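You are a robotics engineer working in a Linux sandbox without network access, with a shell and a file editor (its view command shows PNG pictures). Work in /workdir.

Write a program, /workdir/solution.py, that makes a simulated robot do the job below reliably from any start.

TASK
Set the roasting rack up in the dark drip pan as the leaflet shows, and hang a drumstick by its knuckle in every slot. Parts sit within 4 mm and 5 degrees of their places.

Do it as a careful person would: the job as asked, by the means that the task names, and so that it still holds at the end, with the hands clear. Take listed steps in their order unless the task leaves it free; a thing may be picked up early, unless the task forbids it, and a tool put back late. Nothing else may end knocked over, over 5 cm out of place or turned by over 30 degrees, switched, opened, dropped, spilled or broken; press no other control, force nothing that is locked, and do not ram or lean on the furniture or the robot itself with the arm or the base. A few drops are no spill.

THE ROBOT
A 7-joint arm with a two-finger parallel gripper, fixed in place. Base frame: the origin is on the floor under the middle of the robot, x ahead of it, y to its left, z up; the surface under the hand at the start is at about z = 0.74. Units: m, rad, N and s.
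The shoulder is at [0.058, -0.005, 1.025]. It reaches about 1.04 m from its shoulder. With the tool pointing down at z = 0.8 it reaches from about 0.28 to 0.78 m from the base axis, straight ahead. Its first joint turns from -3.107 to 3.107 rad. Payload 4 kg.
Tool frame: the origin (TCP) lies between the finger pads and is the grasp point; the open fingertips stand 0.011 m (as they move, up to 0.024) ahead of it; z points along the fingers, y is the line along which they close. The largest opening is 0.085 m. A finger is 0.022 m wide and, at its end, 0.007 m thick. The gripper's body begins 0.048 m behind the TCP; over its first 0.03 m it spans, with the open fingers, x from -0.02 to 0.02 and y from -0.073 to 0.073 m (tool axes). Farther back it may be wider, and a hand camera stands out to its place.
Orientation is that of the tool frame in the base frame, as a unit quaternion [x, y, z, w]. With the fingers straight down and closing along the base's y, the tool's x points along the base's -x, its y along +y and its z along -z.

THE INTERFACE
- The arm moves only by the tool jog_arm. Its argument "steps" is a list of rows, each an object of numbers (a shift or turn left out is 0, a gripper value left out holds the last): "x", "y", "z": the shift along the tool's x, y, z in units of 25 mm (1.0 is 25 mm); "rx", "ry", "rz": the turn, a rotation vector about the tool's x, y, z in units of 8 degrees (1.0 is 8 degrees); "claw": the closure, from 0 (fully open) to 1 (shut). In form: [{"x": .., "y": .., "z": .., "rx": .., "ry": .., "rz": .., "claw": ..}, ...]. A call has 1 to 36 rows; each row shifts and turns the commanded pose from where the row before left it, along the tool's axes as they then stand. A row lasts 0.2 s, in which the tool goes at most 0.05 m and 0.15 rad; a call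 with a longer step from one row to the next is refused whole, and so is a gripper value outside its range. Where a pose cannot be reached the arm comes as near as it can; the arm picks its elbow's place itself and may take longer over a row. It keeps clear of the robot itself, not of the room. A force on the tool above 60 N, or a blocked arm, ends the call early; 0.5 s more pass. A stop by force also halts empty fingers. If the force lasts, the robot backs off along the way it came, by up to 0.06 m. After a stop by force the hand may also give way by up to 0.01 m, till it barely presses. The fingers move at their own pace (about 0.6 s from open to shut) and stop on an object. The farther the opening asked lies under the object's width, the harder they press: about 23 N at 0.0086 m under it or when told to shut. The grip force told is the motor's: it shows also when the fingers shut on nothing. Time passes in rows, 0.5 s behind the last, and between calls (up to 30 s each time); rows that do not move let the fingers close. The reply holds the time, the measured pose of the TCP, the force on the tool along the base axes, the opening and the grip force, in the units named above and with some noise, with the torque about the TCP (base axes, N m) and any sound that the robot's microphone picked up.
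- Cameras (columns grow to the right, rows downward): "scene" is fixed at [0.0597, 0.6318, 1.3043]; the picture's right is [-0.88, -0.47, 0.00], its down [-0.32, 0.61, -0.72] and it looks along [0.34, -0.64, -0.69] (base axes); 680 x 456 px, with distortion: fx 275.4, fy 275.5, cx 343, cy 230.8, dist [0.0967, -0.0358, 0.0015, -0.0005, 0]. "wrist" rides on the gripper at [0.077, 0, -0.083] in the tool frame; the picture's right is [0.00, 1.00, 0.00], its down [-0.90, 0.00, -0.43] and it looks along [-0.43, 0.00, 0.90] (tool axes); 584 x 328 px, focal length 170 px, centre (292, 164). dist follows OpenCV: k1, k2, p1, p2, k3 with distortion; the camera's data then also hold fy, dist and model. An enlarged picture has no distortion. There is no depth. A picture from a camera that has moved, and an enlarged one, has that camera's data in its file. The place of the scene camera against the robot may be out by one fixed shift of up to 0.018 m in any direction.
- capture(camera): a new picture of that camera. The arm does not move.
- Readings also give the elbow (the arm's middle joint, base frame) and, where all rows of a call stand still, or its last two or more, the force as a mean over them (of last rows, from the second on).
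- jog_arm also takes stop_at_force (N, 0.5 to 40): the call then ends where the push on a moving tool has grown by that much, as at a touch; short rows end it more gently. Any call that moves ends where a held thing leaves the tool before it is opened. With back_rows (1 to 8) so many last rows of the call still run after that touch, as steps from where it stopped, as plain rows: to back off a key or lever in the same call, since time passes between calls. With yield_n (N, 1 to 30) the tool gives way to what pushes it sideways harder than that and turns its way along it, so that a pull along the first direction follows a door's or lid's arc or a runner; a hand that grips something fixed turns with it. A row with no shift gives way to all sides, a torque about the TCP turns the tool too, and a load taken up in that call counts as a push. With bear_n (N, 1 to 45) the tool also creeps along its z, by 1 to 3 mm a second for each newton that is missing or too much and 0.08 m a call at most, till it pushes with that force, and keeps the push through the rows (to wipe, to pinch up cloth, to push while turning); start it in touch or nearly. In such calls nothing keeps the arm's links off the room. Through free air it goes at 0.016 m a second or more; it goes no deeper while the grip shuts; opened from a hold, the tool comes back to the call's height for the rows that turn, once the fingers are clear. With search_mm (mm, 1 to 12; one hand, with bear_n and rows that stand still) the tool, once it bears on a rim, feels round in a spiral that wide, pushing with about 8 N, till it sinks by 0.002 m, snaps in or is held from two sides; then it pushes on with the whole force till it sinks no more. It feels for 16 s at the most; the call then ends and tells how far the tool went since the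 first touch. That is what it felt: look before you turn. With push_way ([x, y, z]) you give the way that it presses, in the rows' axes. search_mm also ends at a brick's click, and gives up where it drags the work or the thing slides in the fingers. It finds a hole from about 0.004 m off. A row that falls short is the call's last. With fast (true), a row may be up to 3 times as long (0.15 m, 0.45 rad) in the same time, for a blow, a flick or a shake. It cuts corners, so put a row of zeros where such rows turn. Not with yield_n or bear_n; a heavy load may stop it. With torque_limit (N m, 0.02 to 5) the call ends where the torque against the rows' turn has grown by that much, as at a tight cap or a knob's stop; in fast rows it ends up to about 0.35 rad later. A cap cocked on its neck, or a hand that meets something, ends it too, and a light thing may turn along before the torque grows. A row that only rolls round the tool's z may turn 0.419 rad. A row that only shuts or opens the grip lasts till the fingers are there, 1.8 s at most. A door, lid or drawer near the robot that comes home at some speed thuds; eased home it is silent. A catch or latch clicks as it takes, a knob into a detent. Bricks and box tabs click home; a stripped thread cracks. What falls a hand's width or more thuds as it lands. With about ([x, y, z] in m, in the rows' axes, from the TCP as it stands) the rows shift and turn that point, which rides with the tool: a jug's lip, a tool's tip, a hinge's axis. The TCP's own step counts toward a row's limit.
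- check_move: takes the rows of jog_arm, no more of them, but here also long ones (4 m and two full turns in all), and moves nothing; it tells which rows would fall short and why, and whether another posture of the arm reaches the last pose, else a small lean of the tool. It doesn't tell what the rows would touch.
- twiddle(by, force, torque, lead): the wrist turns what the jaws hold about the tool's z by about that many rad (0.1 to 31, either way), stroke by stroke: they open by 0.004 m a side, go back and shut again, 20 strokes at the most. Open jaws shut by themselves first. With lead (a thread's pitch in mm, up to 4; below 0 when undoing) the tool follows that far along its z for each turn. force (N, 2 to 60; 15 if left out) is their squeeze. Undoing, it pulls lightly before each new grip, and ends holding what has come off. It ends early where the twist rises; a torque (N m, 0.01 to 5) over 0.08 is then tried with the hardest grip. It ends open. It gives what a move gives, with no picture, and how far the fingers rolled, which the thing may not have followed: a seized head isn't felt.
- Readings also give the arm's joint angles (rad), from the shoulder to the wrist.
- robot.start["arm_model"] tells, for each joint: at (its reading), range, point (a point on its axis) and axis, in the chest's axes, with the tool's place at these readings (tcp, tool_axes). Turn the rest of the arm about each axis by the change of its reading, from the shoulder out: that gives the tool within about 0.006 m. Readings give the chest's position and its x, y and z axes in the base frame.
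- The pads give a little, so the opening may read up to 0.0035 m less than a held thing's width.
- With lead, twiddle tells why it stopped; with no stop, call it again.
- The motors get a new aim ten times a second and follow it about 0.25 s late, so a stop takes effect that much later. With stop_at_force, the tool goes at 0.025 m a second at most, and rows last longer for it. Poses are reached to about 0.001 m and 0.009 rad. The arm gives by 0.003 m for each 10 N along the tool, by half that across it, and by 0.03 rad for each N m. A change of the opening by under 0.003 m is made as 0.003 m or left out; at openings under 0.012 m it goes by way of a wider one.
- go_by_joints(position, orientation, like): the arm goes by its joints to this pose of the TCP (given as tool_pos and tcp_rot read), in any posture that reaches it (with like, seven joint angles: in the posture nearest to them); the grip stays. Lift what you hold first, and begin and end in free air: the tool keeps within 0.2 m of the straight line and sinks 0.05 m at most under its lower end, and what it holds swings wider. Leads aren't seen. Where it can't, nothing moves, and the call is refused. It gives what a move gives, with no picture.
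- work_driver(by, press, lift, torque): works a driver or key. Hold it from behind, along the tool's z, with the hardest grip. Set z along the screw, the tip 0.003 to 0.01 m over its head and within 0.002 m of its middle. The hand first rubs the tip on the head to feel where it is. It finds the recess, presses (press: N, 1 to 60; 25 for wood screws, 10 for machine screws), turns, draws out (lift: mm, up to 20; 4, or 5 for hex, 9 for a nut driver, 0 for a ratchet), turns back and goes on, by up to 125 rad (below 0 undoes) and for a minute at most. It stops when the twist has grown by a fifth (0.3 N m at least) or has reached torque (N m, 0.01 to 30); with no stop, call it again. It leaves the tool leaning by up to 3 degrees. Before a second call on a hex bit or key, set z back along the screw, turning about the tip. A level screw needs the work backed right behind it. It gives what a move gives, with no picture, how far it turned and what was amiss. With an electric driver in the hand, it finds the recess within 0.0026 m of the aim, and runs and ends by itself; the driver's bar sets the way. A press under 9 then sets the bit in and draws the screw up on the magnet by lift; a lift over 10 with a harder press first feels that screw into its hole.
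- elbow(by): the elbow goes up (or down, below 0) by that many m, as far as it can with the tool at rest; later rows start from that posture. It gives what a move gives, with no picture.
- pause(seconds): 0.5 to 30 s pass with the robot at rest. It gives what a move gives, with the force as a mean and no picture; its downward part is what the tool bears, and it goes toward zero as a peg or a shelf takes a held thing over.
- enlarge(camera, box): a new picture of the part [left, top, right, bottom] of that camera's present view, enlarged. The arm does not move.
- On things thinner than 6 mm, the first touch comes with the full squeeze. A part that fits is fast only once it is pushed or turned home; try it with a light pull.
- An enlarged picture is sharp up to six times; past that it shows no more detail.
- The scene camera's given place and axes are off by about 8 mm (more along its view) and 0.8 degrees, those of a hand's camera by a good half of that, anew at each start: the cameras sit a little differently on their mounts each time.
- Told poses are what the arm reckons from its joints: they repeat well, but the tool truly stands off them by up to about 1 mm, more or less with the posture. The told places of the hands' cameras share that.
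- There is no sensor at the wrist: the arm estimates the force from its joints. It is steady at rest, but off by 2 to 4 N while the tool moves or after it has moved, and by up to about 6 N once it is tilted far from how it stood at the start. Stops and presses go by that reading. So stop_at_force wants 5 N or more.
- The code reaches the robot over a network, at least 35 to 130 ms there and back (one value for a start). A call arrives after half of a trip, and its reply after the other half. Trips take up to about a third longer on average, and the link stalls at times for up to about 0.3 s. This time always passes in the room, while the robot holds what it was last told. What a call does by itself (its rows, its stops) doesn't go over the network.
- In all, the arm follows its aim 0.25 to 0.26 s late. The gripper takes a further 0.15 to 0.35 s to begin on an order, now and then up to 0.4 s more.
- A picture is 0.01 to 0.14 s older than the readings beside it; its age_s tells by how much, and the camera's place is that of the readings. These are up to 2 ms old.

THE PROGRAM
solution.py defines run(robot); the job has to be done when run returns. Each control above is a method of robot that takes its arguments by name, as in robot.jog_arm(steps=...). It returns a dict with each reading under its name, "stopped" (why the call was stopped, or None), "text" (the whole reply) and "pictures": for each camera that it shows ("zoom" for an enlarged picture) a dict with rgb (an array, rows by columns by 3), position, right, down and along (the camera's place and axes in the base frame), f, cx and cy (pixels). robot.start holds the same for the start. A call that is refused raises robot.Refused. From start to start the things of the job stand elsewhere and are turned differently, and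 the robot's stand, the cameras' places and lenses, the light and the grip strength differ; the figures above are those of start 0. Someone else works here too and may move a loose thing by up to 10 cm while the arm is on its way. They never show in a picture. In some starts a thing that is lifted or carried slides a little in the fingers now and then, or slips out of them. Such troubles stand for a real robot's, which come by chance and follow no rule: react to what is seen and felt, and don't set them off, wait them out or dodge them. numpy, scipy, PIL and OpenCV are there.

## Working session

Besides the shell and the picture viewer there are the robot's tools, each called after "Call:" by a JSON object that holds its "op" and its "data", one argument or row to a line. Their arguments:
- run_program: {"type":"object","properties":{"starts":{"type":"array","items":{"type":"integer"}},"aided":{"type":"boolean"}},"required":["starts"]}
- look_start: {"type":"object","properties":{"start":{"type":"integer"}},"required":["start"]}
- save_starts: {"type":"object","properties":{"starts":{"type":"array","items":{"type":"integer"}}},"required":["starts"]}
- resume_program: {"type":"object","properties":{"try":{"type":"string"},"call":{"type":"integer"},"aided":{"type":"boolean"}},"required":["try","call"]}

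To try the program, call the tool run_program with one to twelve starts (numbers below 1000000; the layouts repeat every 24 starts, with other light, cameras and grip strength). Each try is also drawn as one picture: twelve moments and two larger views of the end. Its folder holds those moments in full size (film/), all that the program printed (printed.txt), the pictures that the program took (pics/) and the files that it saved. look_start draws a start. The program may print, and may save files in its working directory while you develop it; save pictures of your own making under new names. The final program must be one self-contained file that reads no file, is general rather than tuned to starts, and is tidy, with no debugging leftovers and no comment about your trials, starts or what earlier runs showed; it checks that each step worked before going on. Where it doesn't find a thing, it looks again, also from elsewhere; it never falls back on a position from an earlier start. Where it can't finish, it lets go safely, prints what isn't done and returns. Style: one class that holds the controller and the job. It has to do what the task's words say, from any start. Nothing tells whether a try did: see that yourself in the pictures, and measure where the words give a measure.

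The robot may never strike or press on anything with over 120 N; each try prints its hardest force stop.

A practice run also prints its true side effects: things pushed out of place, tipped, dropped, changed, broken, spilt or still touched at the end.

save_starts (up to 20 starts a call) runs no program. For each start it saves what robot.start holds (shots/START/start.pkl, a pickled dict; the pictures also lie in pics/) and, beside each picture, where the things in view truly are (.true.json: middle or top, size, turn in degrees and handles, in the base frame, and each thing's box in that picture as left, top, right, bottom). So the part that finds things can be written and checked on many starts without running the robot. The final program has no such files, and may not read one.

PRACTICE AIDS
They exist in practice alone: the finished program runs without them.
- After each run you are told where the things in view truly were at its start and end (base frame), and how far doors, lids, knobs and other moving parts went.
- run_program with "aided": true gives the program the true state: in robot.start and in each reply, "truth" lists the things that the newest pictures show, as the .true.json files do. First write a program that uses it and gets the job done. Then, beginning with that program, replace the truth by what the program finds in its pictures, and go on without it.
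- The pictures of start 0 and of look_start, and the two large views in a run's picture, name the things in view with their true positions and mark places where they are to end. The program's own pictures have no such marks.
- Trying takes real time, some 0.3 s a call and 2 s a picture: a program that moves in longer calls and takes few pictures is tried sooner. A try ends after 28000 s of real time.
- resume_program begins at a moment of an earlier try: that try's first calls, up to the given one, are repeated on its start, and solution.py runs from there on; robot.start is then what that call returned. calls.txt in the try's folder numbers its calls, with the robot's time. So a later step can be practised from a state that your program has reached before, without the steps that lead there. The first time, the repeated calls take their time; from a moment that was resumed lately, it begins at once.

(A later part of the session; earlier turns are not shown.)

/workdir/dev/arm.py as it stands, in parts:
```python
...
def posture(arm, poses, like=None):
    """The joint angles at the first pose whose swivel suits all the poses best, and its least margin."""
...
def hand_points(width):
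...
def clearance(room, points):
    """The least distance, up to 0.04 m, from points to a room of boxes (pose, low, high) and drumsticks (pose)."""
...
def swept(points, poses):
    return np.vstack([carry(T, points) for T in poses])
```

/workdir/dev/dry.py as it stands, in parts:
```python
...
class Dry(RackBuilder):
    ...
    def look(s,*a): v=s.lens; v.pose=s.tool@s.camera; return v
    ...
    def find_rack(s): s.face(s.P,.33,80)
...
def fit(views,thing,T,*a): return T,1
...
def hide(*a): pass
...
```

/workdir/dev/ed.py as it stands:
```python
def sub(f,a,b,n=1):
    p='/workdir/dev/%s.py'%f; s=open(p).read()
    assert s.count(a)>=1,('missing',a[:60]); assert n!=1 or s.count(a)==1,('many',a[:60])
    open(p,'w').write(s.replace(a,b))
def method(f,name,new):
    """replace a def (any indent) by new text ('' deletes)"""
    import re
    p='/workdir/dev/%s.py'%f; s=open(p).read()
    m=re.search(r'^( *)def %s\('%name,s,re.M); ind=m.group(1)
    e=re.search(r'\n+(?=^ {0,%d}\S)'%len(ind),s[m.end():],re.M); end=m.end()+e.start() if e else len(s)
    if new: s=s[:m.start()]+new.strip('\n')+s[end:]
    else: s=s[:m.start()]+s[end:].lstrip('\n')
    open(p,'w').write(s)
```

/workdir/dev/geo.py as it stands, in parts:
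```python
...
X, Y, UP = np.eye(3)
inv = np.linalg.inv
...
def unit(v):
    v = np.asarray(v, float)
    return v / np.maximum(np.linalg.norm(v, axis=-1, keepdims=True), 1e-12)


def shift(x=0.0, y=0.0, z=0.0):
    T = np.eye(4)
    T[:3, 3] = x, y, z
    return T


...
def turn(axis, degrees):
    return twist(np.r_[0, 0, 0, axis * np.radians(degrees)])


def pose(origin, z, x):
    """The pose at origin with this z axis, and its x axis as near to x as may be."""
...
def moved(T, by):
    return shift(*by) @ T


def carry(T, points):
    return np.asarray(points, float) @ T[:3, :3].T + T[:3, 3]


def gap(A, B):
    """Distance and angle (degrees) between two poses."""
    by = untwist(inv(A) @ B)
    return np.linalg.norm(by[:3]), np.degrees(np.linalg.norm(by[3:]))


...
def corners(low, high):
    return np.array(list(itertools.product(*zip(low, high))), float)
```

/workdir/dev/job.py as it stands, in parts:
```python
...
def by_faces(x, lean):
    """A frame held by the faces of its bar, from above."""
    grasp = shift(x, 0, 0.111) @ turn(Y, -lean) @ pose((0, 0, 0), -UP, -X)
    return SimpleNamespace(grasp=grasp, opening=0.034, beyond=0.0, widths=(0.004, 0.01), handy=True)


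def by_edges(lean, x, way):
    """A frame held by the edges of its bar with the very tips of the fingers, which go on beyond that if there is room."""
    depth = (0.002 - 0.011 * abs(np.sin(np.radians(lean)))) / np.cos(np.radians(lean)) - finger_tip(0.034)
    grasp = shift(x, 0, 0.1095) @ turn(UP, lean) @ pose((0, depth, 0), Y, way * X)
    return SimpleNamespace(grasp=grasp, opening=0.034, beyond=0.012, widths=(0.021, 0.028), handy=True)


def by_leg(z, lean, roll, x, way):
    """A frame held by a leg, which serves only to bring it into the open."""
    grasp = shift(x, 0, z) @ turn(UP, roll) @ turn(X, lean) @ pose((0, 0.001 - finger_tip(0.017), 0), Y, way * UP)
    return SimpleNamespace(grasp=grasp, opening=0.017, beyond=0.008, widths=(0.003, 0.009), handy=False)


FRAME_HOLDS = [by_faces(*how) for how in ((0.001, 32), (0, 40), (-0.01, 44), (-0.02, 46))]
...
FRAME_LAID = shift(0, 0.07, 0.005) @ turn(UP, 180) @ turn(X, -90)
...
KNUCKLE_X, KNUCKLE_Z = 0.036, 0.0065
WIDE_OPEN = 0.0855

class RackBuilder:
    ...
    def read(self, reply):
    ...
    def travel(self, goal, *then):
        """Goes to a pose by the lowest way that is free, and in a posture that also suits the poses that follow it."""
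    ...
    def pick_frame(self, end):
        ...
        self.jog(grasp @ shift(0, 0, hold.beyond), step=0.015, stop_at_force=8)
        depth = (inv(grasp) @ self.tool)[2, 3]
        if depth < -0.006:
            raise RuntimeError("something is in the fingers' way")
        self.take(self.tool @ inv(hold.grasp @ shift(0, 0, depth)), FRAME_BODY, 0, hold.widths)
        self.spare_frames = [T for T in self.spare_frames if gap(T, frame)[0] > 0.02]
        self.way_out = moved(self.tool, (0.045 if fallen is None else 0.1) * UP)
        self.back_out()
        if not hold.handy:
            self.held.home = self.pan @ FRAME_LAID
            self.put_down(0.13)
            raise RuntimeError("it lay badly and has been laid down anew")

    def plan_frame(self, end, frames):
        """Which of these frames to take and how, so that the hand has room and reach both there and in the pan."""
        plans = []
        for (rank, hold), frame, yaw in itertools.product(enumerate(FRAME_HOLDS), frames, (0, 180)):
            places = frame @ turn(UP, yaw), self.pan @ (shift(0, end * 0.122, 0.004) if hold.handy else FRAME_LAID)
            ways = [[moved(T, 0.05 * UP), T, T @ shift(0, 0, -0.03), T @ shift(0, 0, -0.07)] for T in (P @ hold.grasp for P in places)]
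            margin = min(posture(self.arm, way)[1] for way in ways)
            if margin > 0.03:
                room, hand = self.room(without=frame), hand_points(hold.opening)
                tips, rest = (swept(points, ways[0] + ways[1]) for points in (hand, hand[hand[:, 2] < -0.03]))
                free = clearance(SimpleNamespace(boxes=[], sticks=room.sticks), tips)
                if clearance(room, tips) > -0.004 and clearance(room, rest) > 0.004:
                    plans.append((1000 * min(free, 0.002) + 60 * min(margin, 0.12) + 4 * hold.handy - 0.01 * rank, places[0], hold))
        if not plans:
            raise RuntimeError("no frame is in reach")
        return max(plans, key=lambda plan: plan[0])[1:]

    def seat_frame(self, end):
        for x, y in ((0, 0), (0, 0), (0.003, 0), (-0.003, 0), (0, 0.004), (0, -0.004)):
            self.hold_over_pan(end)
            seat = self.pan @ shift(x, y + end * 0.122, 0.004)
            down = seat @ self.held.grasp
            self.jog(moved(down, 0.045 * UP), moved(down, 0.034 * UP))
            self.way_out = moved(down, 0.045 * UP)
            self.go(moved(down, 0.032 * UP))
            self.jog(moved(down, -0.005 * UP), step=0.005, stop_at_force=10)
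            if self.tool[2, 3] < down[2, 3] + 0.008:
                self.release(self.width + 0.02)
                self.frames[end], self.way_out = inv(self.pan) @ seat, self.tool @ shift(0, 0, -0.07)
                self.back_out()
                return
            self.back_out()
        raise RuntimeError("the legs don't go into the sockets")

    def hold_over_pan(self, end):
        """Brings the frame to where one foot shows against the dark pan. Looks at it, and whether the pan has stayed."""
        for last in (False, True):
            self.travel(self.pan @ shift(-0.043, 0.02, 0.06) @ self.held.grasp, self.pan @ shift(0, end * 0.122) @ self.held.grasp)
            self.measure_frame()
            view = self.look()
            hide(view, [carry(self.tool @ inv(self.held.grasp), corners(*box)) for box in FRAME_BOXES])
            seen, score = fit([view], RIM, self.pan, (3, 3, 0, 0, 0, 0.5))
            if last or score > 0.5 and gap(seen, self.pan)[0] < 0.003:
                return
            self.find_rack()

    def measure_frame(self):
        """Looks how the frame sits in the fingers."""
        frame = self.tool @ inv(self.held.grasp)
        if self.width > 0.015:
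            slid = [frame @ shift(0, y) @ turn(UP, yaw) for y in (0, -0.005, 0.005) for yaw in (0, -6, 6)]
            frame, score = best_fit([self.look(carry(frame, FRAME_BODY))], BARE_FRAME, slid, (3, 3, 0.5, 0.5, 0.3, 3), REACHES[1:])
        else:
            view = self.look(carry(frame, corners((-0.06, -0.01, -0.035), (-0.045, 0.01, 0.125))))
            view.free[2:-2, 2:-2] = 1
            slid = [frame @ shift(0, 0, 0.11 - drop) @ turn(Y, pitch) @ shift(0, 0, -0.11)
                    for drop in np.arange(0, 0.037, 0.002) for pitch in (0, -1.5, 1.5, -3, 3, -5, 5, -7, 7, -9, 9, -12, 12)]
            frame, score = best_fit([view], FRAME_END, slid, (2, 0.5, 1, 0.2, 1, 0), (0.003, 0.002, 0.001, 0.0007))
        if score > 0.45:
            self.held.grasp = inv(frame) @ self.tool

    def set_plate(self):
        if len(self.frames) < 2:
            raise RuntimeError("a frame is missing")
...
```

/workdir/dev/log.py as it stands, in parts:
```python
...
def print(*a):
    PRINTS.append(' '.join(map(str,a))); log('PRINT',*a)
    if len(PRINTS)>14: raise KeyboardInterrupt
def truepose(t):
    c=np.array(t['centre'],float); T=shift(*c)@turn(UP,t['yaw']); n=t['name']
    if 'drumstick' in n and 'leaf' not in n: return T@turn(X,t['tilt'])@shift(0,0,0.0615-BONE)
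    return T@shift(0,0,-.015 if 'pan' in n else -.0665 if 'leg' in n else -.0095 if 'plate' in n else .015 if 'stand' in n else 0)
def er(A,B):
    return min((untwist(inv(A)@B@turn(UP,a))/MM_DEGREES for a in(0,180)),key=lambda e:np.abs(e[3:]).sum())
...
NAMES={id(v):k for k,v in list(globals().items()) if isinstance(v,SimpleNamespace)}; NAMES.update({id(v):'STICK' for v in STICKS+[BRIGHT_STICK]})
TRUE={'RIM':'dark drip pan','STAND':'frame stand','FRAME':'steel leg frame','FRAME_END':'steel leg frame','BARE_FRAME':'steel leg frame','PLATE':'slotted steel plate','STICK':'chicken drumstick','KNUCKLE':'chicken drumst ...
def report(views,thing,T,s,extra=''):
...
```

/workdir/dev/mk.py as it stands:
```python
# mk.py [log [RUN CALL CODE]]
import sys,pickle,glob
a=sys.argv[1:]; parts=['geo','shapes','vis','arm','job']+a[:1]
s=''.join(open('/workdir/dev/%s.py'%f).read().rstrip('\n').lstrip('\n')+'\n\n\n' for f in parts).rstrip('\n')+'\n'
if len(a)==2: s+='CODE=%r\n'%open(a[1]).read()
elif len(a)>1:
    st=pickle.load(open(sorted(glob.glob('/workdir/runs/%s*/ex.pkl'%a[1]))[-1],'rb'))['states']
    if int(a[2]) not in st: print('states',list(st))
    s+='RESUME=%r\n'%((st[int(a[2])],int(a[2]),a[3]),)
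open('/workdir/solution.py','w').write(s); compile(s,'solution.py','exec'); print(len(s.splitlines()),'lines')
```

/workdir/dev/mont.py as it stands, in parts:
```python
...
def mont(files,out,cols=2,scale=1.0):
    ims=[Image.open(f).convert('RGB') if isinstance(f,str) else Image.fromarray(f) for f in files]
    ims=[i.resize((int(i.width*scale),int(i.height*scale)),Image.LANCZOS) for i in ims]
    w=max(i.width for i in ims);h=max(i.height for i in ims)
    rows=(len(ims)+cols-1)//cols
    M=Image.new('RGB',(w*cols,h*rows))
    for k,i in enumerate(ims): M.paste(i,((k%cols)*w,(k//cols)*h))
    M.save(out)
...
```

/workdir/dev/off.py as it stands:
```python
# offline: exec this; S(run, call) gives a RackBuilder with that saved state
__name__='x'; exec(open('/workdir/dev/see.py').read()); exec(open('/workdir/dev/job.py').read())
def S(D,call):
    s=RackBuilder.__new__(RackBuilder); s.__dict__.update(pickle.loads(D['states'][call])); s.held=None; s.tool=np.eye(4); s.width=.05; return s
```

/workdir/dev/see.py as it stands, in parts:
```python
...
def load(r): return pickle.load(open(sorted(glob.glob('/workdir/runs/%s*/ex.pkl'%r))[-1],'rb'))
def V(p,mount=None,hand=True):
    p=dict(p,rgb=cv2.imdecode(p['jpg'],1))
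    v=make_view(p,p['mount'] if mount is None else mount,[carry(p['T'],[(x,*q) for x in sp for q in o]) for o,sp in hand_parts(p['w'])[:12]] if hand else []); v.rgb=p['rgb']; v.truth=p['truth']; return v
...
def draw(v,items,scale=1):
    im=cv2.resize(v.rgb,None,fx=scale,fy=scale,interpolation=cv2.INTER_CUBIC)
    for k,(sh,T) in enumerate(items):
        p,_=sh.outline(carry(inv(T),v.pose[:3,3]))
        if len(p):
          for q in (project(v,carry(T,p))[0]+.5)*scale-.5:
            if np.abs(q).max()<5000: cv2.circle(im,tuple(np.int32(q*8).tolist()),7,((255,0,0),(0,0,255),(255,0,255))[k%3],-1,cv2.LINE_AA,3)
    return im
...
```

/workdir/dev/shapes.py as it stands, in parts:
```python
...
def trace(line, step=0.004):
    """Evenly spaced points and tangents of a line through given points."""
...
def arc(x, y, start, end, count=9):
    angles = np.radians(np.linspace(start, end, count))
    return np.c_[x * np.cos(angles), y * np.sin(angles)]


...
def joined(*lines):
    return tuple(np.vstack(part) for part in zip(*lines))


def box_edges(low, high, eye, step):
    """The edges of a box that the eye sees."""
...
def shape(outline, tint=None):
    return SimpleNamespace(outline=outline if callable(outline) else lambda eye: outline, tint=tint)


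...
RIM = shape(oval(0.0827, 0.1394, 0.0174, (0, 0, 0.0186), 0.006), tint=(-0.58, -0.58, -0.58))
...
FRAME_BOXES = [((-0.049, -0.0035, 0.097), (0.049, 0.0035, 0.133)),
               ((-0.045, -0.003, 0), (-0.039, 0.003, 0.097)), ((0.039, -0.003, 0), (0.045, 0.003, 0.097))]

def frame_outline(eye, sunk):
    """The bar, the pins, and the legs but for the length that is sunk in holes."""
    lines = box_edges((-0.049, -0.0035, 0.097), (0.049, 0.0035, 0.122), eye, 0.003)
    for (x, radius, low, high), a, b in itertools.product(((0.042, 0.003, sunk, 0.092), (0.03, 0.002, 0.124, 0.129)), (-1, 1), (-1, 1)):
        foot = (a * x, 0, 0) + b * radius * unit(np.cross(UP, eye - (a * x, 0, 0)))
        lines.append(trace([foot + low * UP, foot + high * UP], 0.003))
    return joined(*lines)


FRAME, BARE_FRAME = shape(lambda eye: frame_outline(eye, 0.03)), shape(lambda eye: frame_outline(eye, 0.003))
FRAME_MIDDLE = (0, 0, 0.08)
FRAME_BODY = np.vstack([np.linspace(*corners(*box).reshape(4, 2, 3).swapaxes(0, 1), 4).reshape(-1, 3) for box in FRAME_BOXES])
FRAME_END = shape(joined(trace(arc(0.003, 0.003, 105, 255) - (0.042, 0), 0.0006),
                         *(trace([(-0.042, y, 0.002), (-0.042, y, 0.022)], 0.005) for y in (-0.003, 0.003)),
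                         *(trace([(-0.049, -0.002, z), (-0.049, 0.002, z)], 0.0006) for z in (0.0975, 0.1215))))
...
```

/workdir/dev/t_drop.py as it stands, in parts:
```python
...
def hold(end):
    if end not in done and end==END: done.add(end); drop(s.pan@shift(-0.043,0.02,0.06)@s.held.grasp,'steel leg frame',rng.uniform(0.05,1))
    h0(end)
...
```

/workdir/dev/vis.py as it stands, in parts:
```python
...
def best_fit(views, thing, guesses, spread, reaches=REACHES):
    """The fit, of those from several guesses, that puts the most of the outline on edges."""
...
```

View /workdir/m1.png

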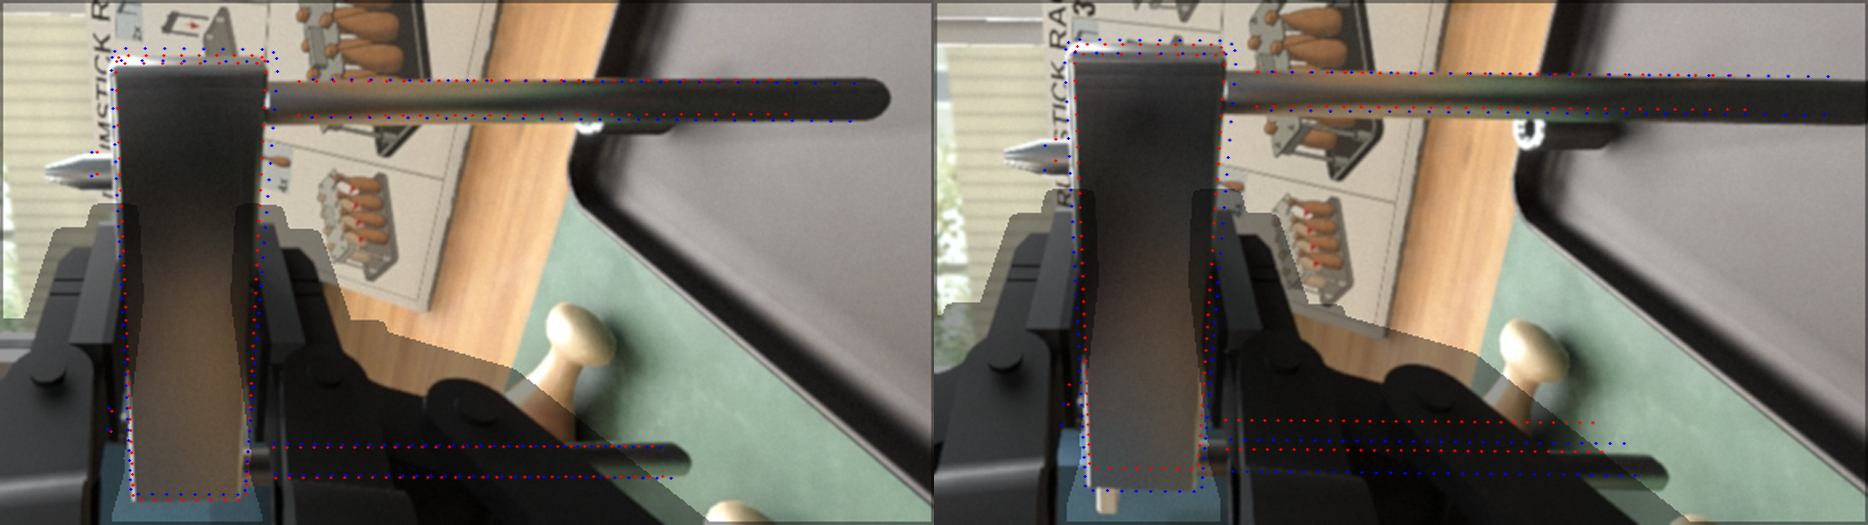

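```bash
cd /workdir; cat > /tmp/e.py <<'E'
import sys; sys.path.insert(0,'/workdir/dev')
from ed import *
method('shapes','frame_outline','''
def frame_outline(eye, sunk):
    """The bar, the pins and the legs, with their round feet unless these are sunk in holes."""
    lines = box_edges((-0.049, -0.0035, 0.097), (0.049, 0.0035, 0.122), eye, 0.003)
    rods = (0.042, 0.003, 0.03 if sunk else 0.003, 0.092), (0.03, 0.002, 0.124, 0.129)
    for (x, radius, low, high), a, b in itertools.product(rods, (-1, 1), (-1, 1)):
        foot = (a * x, 0, 0) + b * radius * unit(np.cross(UP, eye - (a * x, 0, 0)))
        lines.append(trace([foot + low * UP, foot + high * UP], 0.003))
    for foot in () if sunk else ((-0.042, 0, 0.003), (0.042, 0, 0.003)):
        lines.append(trace(carry(pose(foot, eye - foot, -UP), np.c_[arc(0.003, 0.003, -70, 70), np.zeros(9)]), 0.0006))
    return joined(*lines)
''')
sub('shapes','shape(lambda eye: frame_outline(eye, 0.03)), shape(lambda eye: frame_outline(eye, 0.003))','shape(lambda eye: frame_outline(eye, True)), shape(lambda eye: frame_outline(eye, False))')
E
python /tmp/e.py; cat > dev/eg.py <<'E'
exec(open('/workdir/dev/off.py').read())
import time
ims=[]
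for r in ('025_start27','025_start25','025_start34'):
  D=load(r)
  for k,n,T,sc in D['fits']:
    if n!='BARE_FRAME' or D['pics'][k]['who']!='measure_frame': continue
    v=V(D['pics'][k]); t0=time.time()
    t=min([t for t in v.truth if 'leg' in t['name']],key=lambda t:gap(truepose(t),T)[0])
    slid=[T@shift(0,y)@turn(UP,a) for y in np.arange(-0.009,0.01,0.003) for a in (0,-5,5)]
    F,s=best_fit([v],BARE_FRAME,slid,(3,3,0.5,0.5,0.3,3),(0.004,0.003,0.002,0.001))
    print(r,k,'%.2f'%sc,er(truepose(t),T),'%.2f'%s,er(truepose(t),F),'%.1f'%(time.time()-t0)); ims.append(draw(v,[(BARE_FRAME,F)],.75))
mont(ims,'/workdir/m1.png',4,1)
E
python dev/eg.py
```

```text
025_start27 11 0.79 [-2.27  5.78  0.03  0.46 -0.48  5.13] 0.64 [ 0.47  0.16  0.12  0.82 -0.53 -0.43] 0.3
025_start27 13 0.80 [-3.76  5.9   0.58 -0.1   0.09  4.71] 0.70 [-3.75  5.57  0.41 -0.59 -0.03  5.42] 0.3
025_start27 15 0.77 [-3.96  6.91 -0.09 -0.17  0.24  4.63] 0.63 [-4.58 10.16  0.08 -0.18  0.43  1.78] 0.3
025_start27 17 0.80 [-4.06  7.58  0.08  0.    0.11  5.77] 0.65 [-3.21  3.86  0.2  -0.31  0.11  7.95] 0.3
025_start27 19 0.73 [-3.79  9.87 -0.12  0.11 -0.03  2.19] 0.71 [-3.98  7.38  0.07  0.07  0.23  5.8 ] 0.3
025_start27 21 0.71 [-4.41  8.48 -0.05  0.24  0.2   5.86] 0.68 [-4.03  7.22  0.05  0.05  0.32  5.17] 0.3
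025_start27 49 0.77 [-2.79  5.83  0.33  0.27 -0.53  5.73] 0.62 [-3.09  7.34  0.31  0.65 -0.71  6.31] 0.3
025_start27 51 0.76 [-3.36  5.67  0.2  -0.01 -0.21  5.5 ] 0.66 [-3.18  5.44  0.15 -0.11 -0.29  5.43] 0.3
025_start27 53 0.74 [-3.14  9.76  0.35  0.07  0.17  0.7 ] 0.61 [-3.18  9.77  0.34  0.1   0.22  0.85] 0.3
025_start25 44 0.71 [ 1.41 -2.67  0.1  -1.22  0.28  0.3 ] 0.64 [-0.5  -0.01 -0.27 -1.78  0.47  3.16] 0.3
025_start34 28 0.61 [0.17 1.   0.95 1.04 0.08 0.05] 0.64 [ 1.21  0.84  1.15  1.44 -0.41 -0.58] 0.3
025_start34 31 0.71 [ 1.54  1.72  0.59  0.24 -0.12 -4.7 ] 0.64 [ 0.64 -0.58  0.8   0.32 -0.45 -0.44] 0.3
025_start34 33 0.67 [-0.46 -1.35  0.83  0.34 -0.25  0.81] 0.62 [ 1.07 -2.5   0.99 -0.01 -0.43 -0.07] 0.3
```

```bash
cd /workdir; cat > /tmp/e.py <<'E'
import sys; sys.path.insert(0,'/workdir/dev')
from ed import *
method('shapes','frame_outline','''
def rod_sides(eye, x, radius, low, high):
    """The sides of a pair of upright rods at x and -x."""
    feet = [(a * x, 0, 0) + b * radius * unit(np.cross(UP, eye - (a * x, 0, 0))) for a in (-1, 1) for b in (-1, 1)]
    return [trace([foot + low * UP, foot + high * UP], 0.003) for foot in feet]


def frame_outline(eye, sunk):
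    """The bar, the pins, and the legs but for the length that is sunk in holes."""
    bar = box_edges((-0.049, -0.0035, 0.097), (0.049, 0.0035, 0.122), eye, 0.003)
    return joined(*bar, *rod_sides(eye, 0.042, 0.003, sunk, 0.092), *rod_sides(eye, 0.03, 0.002, 0.124, 0.129))


def feet_outline(eye):
    tip = np.c_[arc(0.003, 0.003, -70, 70), np.zeros(9)]
    tips = [trace(carry(pose(foot, eye - foot, -UP), tip), 0.0006) for foot in ((-0.042, 0, 0.003), (0.042, 0, 0.003))]
    return joined(*tips, *rod_sides(eye, 0.042, 0.003, 0.003, 0.022))
''')
sub('shapes','shape(lambda eye: frame_outline(eye, True)), shape(lambda eye: frame_outline(eye, False))','shape(lambda eye: frame_outline(eye, 0.03)), shape(lambda eye: frame_outline(eye, 0.003))\nFRAME_FEET = shape(feet_outline)')
E
python /tmp/e.py; cat > dev/eg.py <<'E'
exec(open('/workdir/dev/off.py').read())
import time
ims=[]
for r in sys.argv[1:]:
  D=load(r)
  for k,n,T,sc in D['fits']:
    if n not in('BARE_FRAME','FRAME_FEET') or D['pics'][k]['who']!='measure_frame': continue
    v=V(D['pics'][k],hand=False); t0=time.time()
    t=min([t for t in v.truth if 'leg' in t['name']],key=lambda t:gap(truepose(t),T)[0])
    G=truepose(t)@shift(0.002,-0.004)@turn(UP,3)
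    slid=[G@shift(0,y)@turn(UP,a) for y in np.arange(-0.009,0.01,0.002) for a in (0,-3,3,-6,6,-10,10)]
    F,s=best_fit([v],FRAME_FEET,slid,(3,3,0.3,0.2,0.2,3),(0.004,0.003,0.002,0.001))
    print(r,k,'%.2f'%sc,er(truepose(t),T),'%.2f'%s,er(truepose(t),F),'%.1f'%(time.time()-t0)); ims.append(draw(v,[(FRAME_FEET,F)],.75))
mont(ims,'/workdir/m1.png',4,1)
E
python dev/eg.py 025_start27 025_start25 025_start34
```

```text
025_start27 11 0.79 [-2.27  5.78  0.03  0.46 -0.48  5.13] 0.73 [ 0.53  0.25 -0.03  0.   -0.09 -0.05] 0.5
025_start27 13 0.80 [-3.76  5.9   0.58 -0.1   0.09  4.71] 0.77 [-1.08 -1.04  0.32  0.    0.09 -0.25] 0.5
025_start27 15 0.77 [-3.96  6.91 -0.09 -0.17  0.24  4.63] 0.75 [-0.61 -2.02  0.24  0.    0.12 -0.83] 0.5
025_start27 17 0.80 [-4.06  7.58  0.08  0.    0.11  5.77] 0.78 [-0.35 -2.27  0.13 -0.02  0.07 -0.11] 0.5
025_start27 19 0.73 [-3.79  9.87 -0.12  0.11 -0.03  2.19] 0.89 [ 0.7  -4.07  0.15 -0.03  0.08 -0.89] 0.5
025_start27 21 0.71 [-4.41  8.48 -0.05  0.24  0.2   5.86] 0.91 [ 0.49 -3.7   0.12 -0.03  0.07 -0.69] 0.5
025_start27 49 0.77 [-2.79  5.83  0.33  0.27 -0.53  5.73] 0.75 [-0.43  1.22  0.1   0.02 -0.03 -0.08] 0.5
025_start27 51 0.76 [-3.36  5.67  0.2  -0.01 -0.21  5.5 ] 0.79 [-0.66 -0.85  0.2   0.02 -0.   -0.04] 0.5
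025_start27 53 0.74 [-3.14  9.76  0.35  0.07  0.17  0.7 ] 0.80 [ 0.11 -0.73  0.18  0.01  0.04  0.13] 0.5
025_start25 44 0.71 [ 1.41 -2.67  0.1  -1.22  0.28  0.3 ] 0.73 [-0.31 -2.94  0.08 -0.03 -0.08 -0.93] 0.5
025_start34 28 0.61 [0.17 1.   0.95 1.04 0.08 0.05] 0.77 [ 0.53  1.55 -0.02 -0.02 -0.06 -0.07] 0.5
025_start34 31 0.71 [ 1.54  1.72  0.59  0.24 -0.12 -4.7 ] 0.75 [ 0.12 -0.15  0.04  0.02 -0.04 -0.01] 0.5
025_start34 33 0.67 [-0.46 -1.35  0.83  0.34 -0.25  0.81] 0.90 [ 0.17 -2.1   0.    0.03 -0.08 -0.02] 0.5
```

```bash
cd /workdir; cat > /tmp/e.py <<'E'
import sys; sys.path.insert(0,'/workdir/dev')
from ed import *
method('job','measure_frame','''
    def measure_frame(self):
        """Looks how the frame sits in the fingers."""
        frame = self.tool @ inv(self.held.grasp)
        if self.width > EDGEWISE:
            thing, box, spread = FRAME_FEET, ((-0.05, -0.015, -0.005), (0.05, 0.015, 0.03)), (3, 3, 0.3, 0.2, 0.2, 3)
            slid = [frame @ shift(0, y) @ turn(UP, yaw) for y in np.arange(-0.01, 0.011, 0.002) for yaw in (0, -3, 3, -6, 6, -10, 10)]
        else:
            thing, box, spread = FRAME_END, ((-0.06, -0.01, -0.035), (-0.045, 0.01, 0.125)), (2, 0.5, 1, 0.2, 1, 0)
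            slid = [frame @ shift(0, 0, 0.11 - drop) @ turn(Y, pitch) @ shift(0, 0, -0.11)
                    for drop in np.arange(0, 0.037, 0.002) for pitch in (0, -1.5, 1.5, -3, 3, -5, 5, -7, 7, -9, 9, -12, 12)]
        view = self.look(carry(frame, corners(*box)))
        view.free[2:-2, 2:-2] = 1
        frame, score = best_fit([view], thing, slid, spread, (0.003, 0.002, 0.001, 0.0007))
        if score > 0.45:
            self.held.grasp = inv(frame) @ self.tool
''')
method('job','hold_over_pan','''
    def hold_over_pan(self, end):
        """Brings the frame to where its feet show well. Looks at it, and whether the pan has stayed."""
        seat = shift(0, end * 0.122)
        over = shift(0, 0, 0.06) @ (seat if self.width > EDGEWISE else shift(-0.043, 0.02))
        for last in (False, True):
            self.travel(self.pan @ over @ self.held.grasp, self.pan @ seat @ self.held.grasp)
            self.measure_frame()
            view = self.look()
            hide(view, [carry(self.tool @ inv(self.held.grasp), corners(*box)) for box in FRAME_BOXES])
            seen, score = fit([view], RIM, self.pan, (3, 3, 0, 0, 0, 0.5))
            if last or score > 0.5 and gap(seen, self.pan)[0] < 0.003:
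                return
            self.find_rack()
''')
sub('job','WIDE_OPEN = 0.0855','WIDE_OPEN, EDGEWISE = 0.0855, 0.015')
sub('job','widths=(0.004, 0.01), handy=True)','widths=(0.004, 0.01), merit=9)')
sub('job','widths=(0.021, 0.028), handy=True)','widths=(0.021, 0.028), merit=4)')
sub('job','widths=(0.003, 0.009), handy=False)','widths=(0.003, 0.009), merit=0)')
sub('job','        if not hold.handy:\n            self.held.home','        if not hold.merit:\n            self.held.home')
sub('job','if hold.handy else FRAME_LAID','if hold.merit else FRAME_LAID')
sub('job','+ 4 * hold.handy -','+ hold.merit -')
sub('log',"'BARE_FRAME':'steel leg frame',","'BARE_FRAME':'steel leg frame','FRAME_FEET':'steel leg frame',")
E
python /tmp/e.py; python dev/mk.py log; (python dev/dry.py 3 0 | tail -8)
```

```text
1490 lines
3 | [0.55 0.34] | sw 102/141 | 10/-50f 10/-10 10/-10 16/0 10/-20 10/-20 10/-20 22/-1 | -1/15 0/15 -2/18 0/17 0/14 -5/14 -12/14 0/17 0/17 -4/14 -11/13 | 33s | set_frame+1:hold4 | set_frame-1:hold1
0 | [0.51 0.18] | sw 110/136 | 10/-50f 10/-10f 10/-10f 16/21 10/-30 10/-20 10/-20 26/-10 | 0/15 -1/15 -2/18 0/10 0/14 -4/14 -12/14 0/14 0/10 -4/14 -11/11 | 36s | set_frame+1:hold0 | set_frame-1:hold0
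```

```bash
cd /workdir; cat > /tmp/a.py <<'E'
exec(open('/workdir/dev/off.py').read())
D=load('025_start27'); s=S(D,16)
s.stand=s.board@shift(.35,.03,.03); s.spare_frames=[s.stand@shift(0,y,-.025) for y in (.04,-.04)]
for end in (1,):
  for rank,hold in enumerate(FRAME_HOLDS[:5]):
    for fi,frame in enumerate(s.spare_frames):
      for yaw in (0,180):
        places = frame @ turn(UP, yaw), s.pan @ shift(0, end * 0.122, 0.004)
        ways = [[moved(T, 0.05 * UP), T, T @ shift(0, 0, -0.03), T @ shift(0, 0, -0.07)] for T in (P @ hold.grasp for P in places)]
        room, hand = s.room(without=frame), hand_points(hold.opening)
        tips, rest = (swept(points, ways[0] + ways[1]) for points in (hand, hand[hand[:, 2] < -0.03]))
        print(rank,fi,yaw,np.array([posture(s.arm,w)[1] for w in ways]),np.array([posture(s.arm,[T])[1] for T in ways[1]]),'%.4f %.4f'%(clearance(room,tips),clearance(room,rest)))
E
python /tmp/a.py; grep -n "def plan_frame" -A16 dev/job_v2.bak; grep -n "FRAME_GRASP" dev/job_v2.bak | head
```

```text
0 0 0 [-0.04 -0.11] [-0.03  0.08  0.01 -0.11] 0.0219 0.0219
0 0 180 [-2.46 -0.11] [-0.03  0.08  0.01 -0.11] 0.0219 0.0219
0 1 0 [ 0.53 -0.11] [-0.03  0.08  0.01 -0.11] 0.0219 0.0219
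0 1 180 [-1.8  -0.11] [-0.03  0.08  0.01 -0.11] 0.0219 0.0219
1 0 0 [ 0.18 -0.13] [-0.02  0.06 -0.01 -0.13] 0.0193 0.0193
1 0 180 [-2.77 -0.13] [-0.02  0.06 -0.01 -0.13] 0.0193 0.0193
1 1 0 [ 0.53 -0.13] [-0.02  0.06 -0.01 -0.13] 0.0193 0.0193
1 1 180 [-2.13 -0.13] [-0.02  0.06 -0.01 -0.13] 0.0193 0.0193
2 0 0 [ 0.31 -0.17] [-0.05  0.03 -0.05 -0.17] 0.0198 0.0198
2 0 180 [-3.   -0.17] [-0.05  0.03 -0.05 -0.17] 0.0198 0.0198
2 1 0 [ 0.53 -0.17] [-0.05  0.03 -0.05 -0.17] 0.0198 0.0198
2 1 180 [-2.37 -0.17] [-0.05  0.03 -0.05 -0.17] 0.0198 0.0198
3 0 0 [ 0.38 -0.21] [-0.07 -0.01 -0.09 -0.21] 0.0224 0.0224
3 0 180 [-1.   -0.21] [-0.07 -0.01 -0.09 -0.21] 0.0224 0.0224
3 1 0 [ 0.53 -0.21] [-0.07 -0.01 -0.09 -0.21] 0.0224 0.0224
3 1 180 [-2.54 -0.21] [-0.07 -0.01 -0.09 -0.21] 0.0224 0.0224
4 0 0 [0.53 0.35] [0.53 0.48 0.39 0.35] -0.0035 -0.0026
4 0 180 [-1.    0.35] [0.53 0.48 0.39 0.35] -0.0020 -0.0020
4 1 0 [0.53 0.35] [0.53 0.48 0.39 0.35] 0.0400 0.0400
4 1 180 [-1.    0.35] [0.53 0.48 0.39 0.35] -0.0035 -0.0026
3:FRAME_GRASP = shift(0.001, 0, 0.111) @ turn(Y, -32) @ pose((0, 0, 0), -UP, -X)
366:        grasp = self.spare_frames[0] @ FRAME_GRASP
372:        grasp, self.way_out = frame @ FRAME_GRASP, self.tool
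400:            over = pan @ shift(-0.043, end * 0.085, 0.06) @ FRAME_GRASP
401:            self.travel(over, pan @ shift(0, end * 0.122) @ FRAME_GRASP)
402:            frame = self.tool @ inv(FRAME_GRASP)
```

Call:
{"op": "run_program", "data": {
  "starts": [27,29,31,26,28,30],
  "aided": true
}}

```text
start 27: the program ran to its end; ended at 1049 s after 620 calls; force stops 0; side effects: none; picture: runs/026_start27/film.png
truly, at the start (base frame, m): dark drip pan middle [0.549, 0.345, 0.767], turned -46.0 degrees; steel leg frame middle [0.783, 0.085, 0.824], turned -46.0 degrees; steel leg frame middle [0.841, 0.14, 0.824], turned -46.0 degrees; slotted steel plate middle [0.223, 0.649, 0.764], turned -52.0 degrees; chicken drumstick middle [0.334, 0.408, 0.77], turned 47.0 degrees; chicken drumstick middle [0.391, 0.455, 0.77], turned 44.0 degrees; chicken drumstick middle [0.441, 0.505, 0.77], turned 40.0 degrees; chicken drumstick middle [0.501, 0.558, 0.77], turned 43.0 degrees; chicken drumstick middle [0.606, 0.128, 0.77], turned -141.0 degrees; chicken drumstick middle [0.651, 0.182, 0.77], turned -135.0 degrees; chicken drumstick middle [0.712, 0.231, 0.77], turned -137.0 degrees; chicken drumstick middle [0.763, 0.281, 0.77], turned -132.0 degrees
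truly, at the end (base frame, m): dark drip pan middle [0.548, 0.346, 0.767], turned -46.0 degrees; steel leg frame middle [0.636, 0.43, 0.822], turned -46.0 degrees; steel leg frame middle [0.46, 0.261, 0.822], turned -46.0 degrees; slotted steel plate middle [0.548, 0.344, 0.89], turned -46.0 degrees; chicken drumstick middle [0.463, 0.313, 0.834], turned -47.0 degrees; chicken drumstick middle [0.504, 0.352, 0.834], turned -48.0 degrees; chicken drumstick middle [0.543, 0.391, 0.834], turned -47.0 degrees; chicken drumstick middle [0.584, 0.429, 0.834], turned -47.0 degrees; chicken drumstick middle [0.512, 0.261, 0.834], turned -44.0 degrees; chicken drumstick middle [0.553, 0.299, 0.834], turned -47.0 degrees; chicken drumstick middle [0.594, 0.338, 0.834], turned -46.0 degrees; chicken drumstick middle [0.634, 0.377, 0.834], turned -48.0 degrees; green cutting board middle [0.549, 0.345, 0.746], turned -46.0 degrees; frame stand middle [0.813, 0.114, 0.767], turned -46.0 degrees; drumstick rack leaflet middle [0.779, 0.631, 0.873], turned -46.0 degrees
a drumstick: it slid in the fingers | Done: the rack stands and eight drumsticks hang in it.

start 29: the program ran to its end; ended at 876 s after 495 calls; force stops 0; side effects: none; picture: runs/026_start29/film.png
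truly, at the start (base frame, m): dark drip pan middle [0.523, 0.24, 0.767], turned -46.0 degrees; steel leg frame middle [0.759, -0.019, 0.824], turned -46.0 degrees; steel leg frame middle [0.816, 0.036, 0.824], turned -46.0 degrees; slotted steel plate middle [0.245, 0.497, 0.764], turned -28.0 degrees; chicken drumstick middle [0.309, 0.302, 0.77], turned 47.0 degrees; chicken drumstick middle [0.365, 0.349, 0.77], turned 44.0 degrees; chicken drumstick middle [0.415, 0.399, 0.77], turned 40.0 degrees; chicken drumstick middle [0.474, 0.452, 0.77], turned 43.0 degrees; chicken drumstick middle [0.582, 0.023, 0.77], turned -140.0 degrees; chicken drumstick middle [0.626, 0.077, 0.77], turned -134.0 degrees; chicken drumstick middle [0.687, 0.127, 0.77], turned -136.0 degrees; chicken drumstick middle [0.737, 0.177, 0.77], turned -132.0 degrees; frame stand middle [0.789, 0.01, 0.767], turned -46.0 degrees; green cutting board middle [0.523, 0.24, 0.746], turned -46.0 degrees
truly, at the end (base frame, m): dark drip pan middle [0.523, 0.24, 0.767], turned -46.0 degrees; steel leg frame middle [0.435, 0.155, 0.822], turned -46.0 degrees; steel leg frame middle [0.61, 0.325, 0.822], turned -46.0 degrees; slotted steel plate middle [0.523, 0.241, 0.89], turned -46.0 degrees; chicken drumstick middle [0.438, 0.208, 0.834], turned -46.0 degrees; chicken drumstick middle [0.478, 0.247, 0.834], turned -46.0 degrees; chicken drumstick middle [0.518, 0.287, 0.834], turned -42.0 degrees; chicken drumstick middle [0.559, 0.326, 0.834], turned -47.0 degrees; chicken drumstick middle [0.487, 0.157, 0.834], turned -46.0 degrees; chicken drumstick middle [0.527, 0.196, 0.834], turned -46.0 degrees; chicken drumstick middle [0.569, 0.235, 0.834], turned -44.0 degrees; chicken drumstick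 middle [0.608, 0.274, 0.834], turned -48.0 degrees; green cutting board middle [0.523, 0.24, 0.746], turned -46.0 degrees; frame stand middle [0.789, 0.01, 0.767], turned -46.0 degrees; drumstick rack leaflet middle [0.808, 0.433, 0.873], turned -40.0 degrees
Done: the rack stands and eight drumsticks hang in it.

start 31: the program ran to its end; ended at 1052 s after 633 calls; force stops 0; side effects: none; picture: runs/026_start31/film.png
truly, at the start (base frame, m): dark drip pan middle [0.551, 0.304, 0.767], turned -46.0 degrees; steel leg frame middle [0.788, 0.046, 0.824], turned -46.0 degrees; steel leg frame middle [0.845, 0.102, 0.824], turned -46.0 degrees; slotted steel plate middle [0.219, 0.561, 0.764], turned -138.0 degrees; chicken drumstick middle [0.336, 0.365, 0.77], turned 48.0 degrees; chicken drumstick middle [0.392, 0.412, 0.77], turned 45.0 degrees; chicken drumstick middle [0.442, 0.463, 0.77], turned 40.0 degrees; chicken drumstick middle [0.501, 0.516, 0.77], turned 44.0 degrees; chicken drumstick middle [0.611, 0.088, 0.77], turned -140.0 degrees; chicken drumstick middle [0.655, 0.142, 0.77], turned -134.0 degrees; chicken drumstick middle [0.716, 0.192, 0.77], turned -136.0 degrees; chicken drumstick middle [0.766, 0.242, 0.77], turned -132.0 degrees; herb rub tin middle [-0.019, 0.78, 0.752], turned -34.0 degrees
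truly, at the end (base frame, m): dark drip pan middle [0.551, 0.305, 0.767], turned -45.0 degrees; steel leg frame middle [0.638, 0.39, 0.822], turned -45.0 degrees; steel leg frame middle [0.464, 0.219, 0.822], turned -45.0 degrees; slotted steel plate middle [0.551, 0.304, 0.89], turned 135.0 degrees; chicken drumstick middle [0.465, 0.271, 0.834], turned -45.0 degrees; chicken drumstick middle [0.504, 0.31, 0.834], turned -43.0 degrees; chicken drumstick middle [0.544, 0.35, 0.834], turned -44.0 degrees; chicken drumstick middle [0.585, 0.388, 0.834], turned -48.0 degrees; chicken drumstick middle [0.516, 0.218, 0.834], turned -45.0 degrees; chicken drumstick middle [0.556, 0.258, 0.834], turned -45.0 degrees; chicken drumstick middle [0.597, 0.297, 0.834], turned -45.0 degrees; chicken drumstick middle [0.636, 0.337, 0.834], turned -47.0 degrees; green cutting board middle [0.551, 0.304, 0.746], turned -46.0 degrees; drumstick rack leaflet middle [0.761, 0.54, 0.873], turned -55.0 degrees; frame stand middle [0.818, 0.075, 0.767], turned -46.0 degrees
Done: the rack stands and eight drumsticks hang in it.

start 26: the program ran to its end; ended at 894 s after 533 calls; force stops 0; side effects: none; picture: runs/026_start26/film.png
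truly, at the start (base frame, m): dark drip pan middle [0.558, 0.204, 0.767], turned -47.0 degrees; steel leg frame middle [0.79, -0.058, 0.824], turned -47.0 degrees; steel leg frame middle [0.849, -0.003, 0.824], turned -47.0 degrees; slotted steel plate middle [0.277, 0.532, 0.764], turned 25.0 degrees; chicken drumstick middle [0.345, 0.269, 0.77], turned 46.0 degrees; chicken drumstick middle [0.401, 0.315, 0.77], turned 44.0 degrees; chicken drumstick middle [0.452, 0.365, 0.77], turned 39.0 degrees; chicken drumstick middle [0.512, 0.417, 0.77], turned 43.0 degrees; chicken drumstick middle [0.614, -0.013, 0.77], turned -141.0 degrees; chicken drumstick middle [0.659, 0.04, 0.77], turned -135.0 degrees; chicken drumstick middle [0.721, 0.089, 0.77], turned -137.0 degrees; chicken drumstick middle [0.772, 0.138, 0.77], turned -133.0 degrees
truly, at the end (base frame, m): dark drip pan middle [0.559, 0.204, 0.767], turned -47.0 degrees; steel leg frame middle [0.47, 0.12, 0.822], turned -47.0 degrees; steel leg frame middle [0.648, 0.288, 0.822], turned -47.0 degrees; slotted steel plate middle [0.559, 0.204, 0.89], turned -47.0 degrees; chicken drumstick middle [0.473, 0.173, 0.834], turned -45.0 degrees; chicken drumstick middle [0.514, 0.211, 0.834], turned -44.0 degrees; chicken drumstick middle [0.555, 0.249, 0.834], turned -46.0 degrees; chicken drumstick middle [0.595, 0.289, 0.834], turned -46.0 degrees; chicken drumstick middle [0.523, 0.12, 0.834], turned -46.0 degrees; chicken drumstick middle [0.564, 0.158, 0.834], turned -46.0 degrees; chicken drumstick middle [0.604, 0.197, 0.834], turned -46.0 degrees; chicken drumstick middle [0.646, 0.235, 0.834], turned -46.0 degrees; green cutting board middle [0.558, 0.204, 0.746], turned -47.0 degrees; frame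 stand middle [0.82, -0.03, 0.767], turned -47.0 degrees; drumstick rack leaflet middle [0.764, 0.472, 0.873], turned -32.0 degrees
a drumstick: the plate isn't where it was | Done: the rack stands and eight drumsticks hang in it.

start 28: the program ran to its end; ended at 1088 s after 612 calls; force stops 0; side effects: none; picture: runs/026_start28/film.png
truly, at the start (base frame, m): dark drip pan middle [0.561, 0.19, 0.767], turned -46.0 degrees; steel leg frame middle [0.797, -0.068, 0.824], turned -46.0 degrees; steel leg frame middle [0.854, -0.012, 0.824], turned -46.0 degrees; slotted steel plate middle [0.291, 0.526, 0.764], turned 21.0 degrees; chicken drumstick middle [0.346, 0.251, 0.77], turned 47.0 degrees; chicken drumstick middle [0.402, 0.299, 0.77], turned 45.0 degrees; chicken drumstick middle [0.452, 0.349, 0.77], turned 40.0 degrees; chicken drumstick middle [0.511, 0.402, 0.77], turned 43.0 degrees; chicken drumstick middle [0.62, -0.026, 0.77], turned -140.0 degrees; chicken drumstick middle [0.664, 0.028, 0.77], turned -134.0 degrees; chicken drumstick middle [0.725, 0.078, 0.77], turned -136.0 degrees; chicken drumstick middle [0.775, 0.128, 0.77], turned -132.0 degrees
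truly, at the end (base frame, m): dark drip pan middle [0.56, 0.191, 0.767], turned -46.0 degrees; steel leg frame middle [0.473, 0.106, 0.822], turned -46.0 degrees; steel leg frame middle [0.648, 0.276, 0.822], turned -46.0 degrees; slotted steel plate middle [0.561, 0.191, 0.89], turned -46.0 degrees; chicken drumstick middle [0.477, 0.158, 0.834], turned -49.0 degrees; chicken drumstick middle [0.517, 0.197, 0.834], turned -45.0 degrees; chicken drumstick middle [0.557, 0.237, 0.834], turned -48.0 degrees; chicken drumstick middle [0.597, 0.276, 0.834], turned -47.0 degrees; chicken drumstick middle [0.525, 0.105, 0.834], turned -46.0 degrees; chicken drumstick middle [0.567, 0.146, 0.834], turned -46.0 degrees; chicken drumstick middle [0.607, 0.185, 0.834], turned -46.0 degrees; chicken drumstick middle [0.647, 0.223, 0.834], turned -46.0 degrees; green cutting board middle [0.561, 0.19, 0.746], turned -46.0 degrees; drumstick rack leaflet middle [0.707, 0.45, 0.873], turned -42.0 degrees; frame stand middle [0.827, -0.039, 0.767], turned -45.0 degrees
a drumstick: stopped in row 3: the force on the tool changed by as much as was asked; the commanded pose now lies on the row's line, as far along as the tool got | the plate: the plate doesn't sit on the frames | Done: the rack stands and eight drumsticks hang in it.

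start 30: the program ran to its end; ended at 946 s after 261 calls; force stops 0; side effects: none; picture: runs/026_start30/film.png
truly, at the start (base frame, m): dark drip pan middle [0.423, 0.335, 0.767], turned -46.0 degrees; steel leg frame middle [0.659, 0.076, 0.824], turned -46.0 degrees; steel leg frame middle [0.717, 0.132, 0.824], turned -46.0 degrees; slotted steel plate middle [0.178, 0.584, 0.764], turned -46.0 degrees; chicken drumstick middle [0.208, 0.396, 0.77], turned 47.0 degrees; chicken drumstick middle [0.264, 0.443, 0.77], turned 45.0 degrees; chicken drumstick middle [0.314, 0.493, 0.77], turned 40.0 degrees; chicken drumstick middle [0.373, 0.547, 0.77], turned 44.0 degrees; chicken drumstick middle [0.482, 0.118, 0.77], turned -140.0 degrees; chicken drumstick middle [0.526, 0.172, 0.77], turned -134.0 degrees; chicken drumstick middle [0.588, 0.222, 0.77], turned -136.0 degrees; chicken drumstick middle [0.637, 0.273, 0.77], turned -132.0 degrees; frame stand middle [0.689, 0.106, 0.767], turned -46.0 degrees; green cutting board middle [0.423, 0.335, 0.746], turned -46.0 degrees
truly, at the end (base frame, m): dark drip pan middle [0.422, 0.335, 0.767], turned -45.0 degrees; steel leg frame middle [0.509, 0.422, 0.822], turned -45.0 degrees; steel leg frame middle [0.51, 0.468, 0.768], turned -47.0 degrees; slotted steel plate middle [0.178, 0.584, 0.764], turned -46.0 degrees; chicken drumstick middle [0.208, 0.396, 0.77], turned 47.0 degrees; chicken drumstick middle [0.264, 0.443, 0.77], turned 45.0 degrees; chicken drumstick middle [0.314, 0.493, 0.77], turned 40.0 degrees; chicken drumstick middle [0.373, 0.547, 0.77], turned 44.0 degrees; chicken drumstick middle [0.482, 0.118, 0.77], turned -140.0 degrees; chicken drumstick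 middle [0.526, 0.172, 0.77], turned -134.0 degrees; chicken drumstick middle [0.588, 0.222, 0.77], turned -136.0 degrees; chicken drumstick middle [0.637, 0.273, 0.77], turned -132.0 degrees; green cutting board middle [0.423, 0.335, 0.746], turned -46.0 degrees; drumstick rack leaflet middle [0.644, 0.552, 0.873], turned -54.0 degrees
the far frame: it slipped out of the fingers | the near frame: no frame is in reach | the near frame: no frame is in reach | the near frame: no frame is in reach | the near frame: no frame is in reach | the near frame: no frame is in reach | Not done: the near frame and all that follows it.
```

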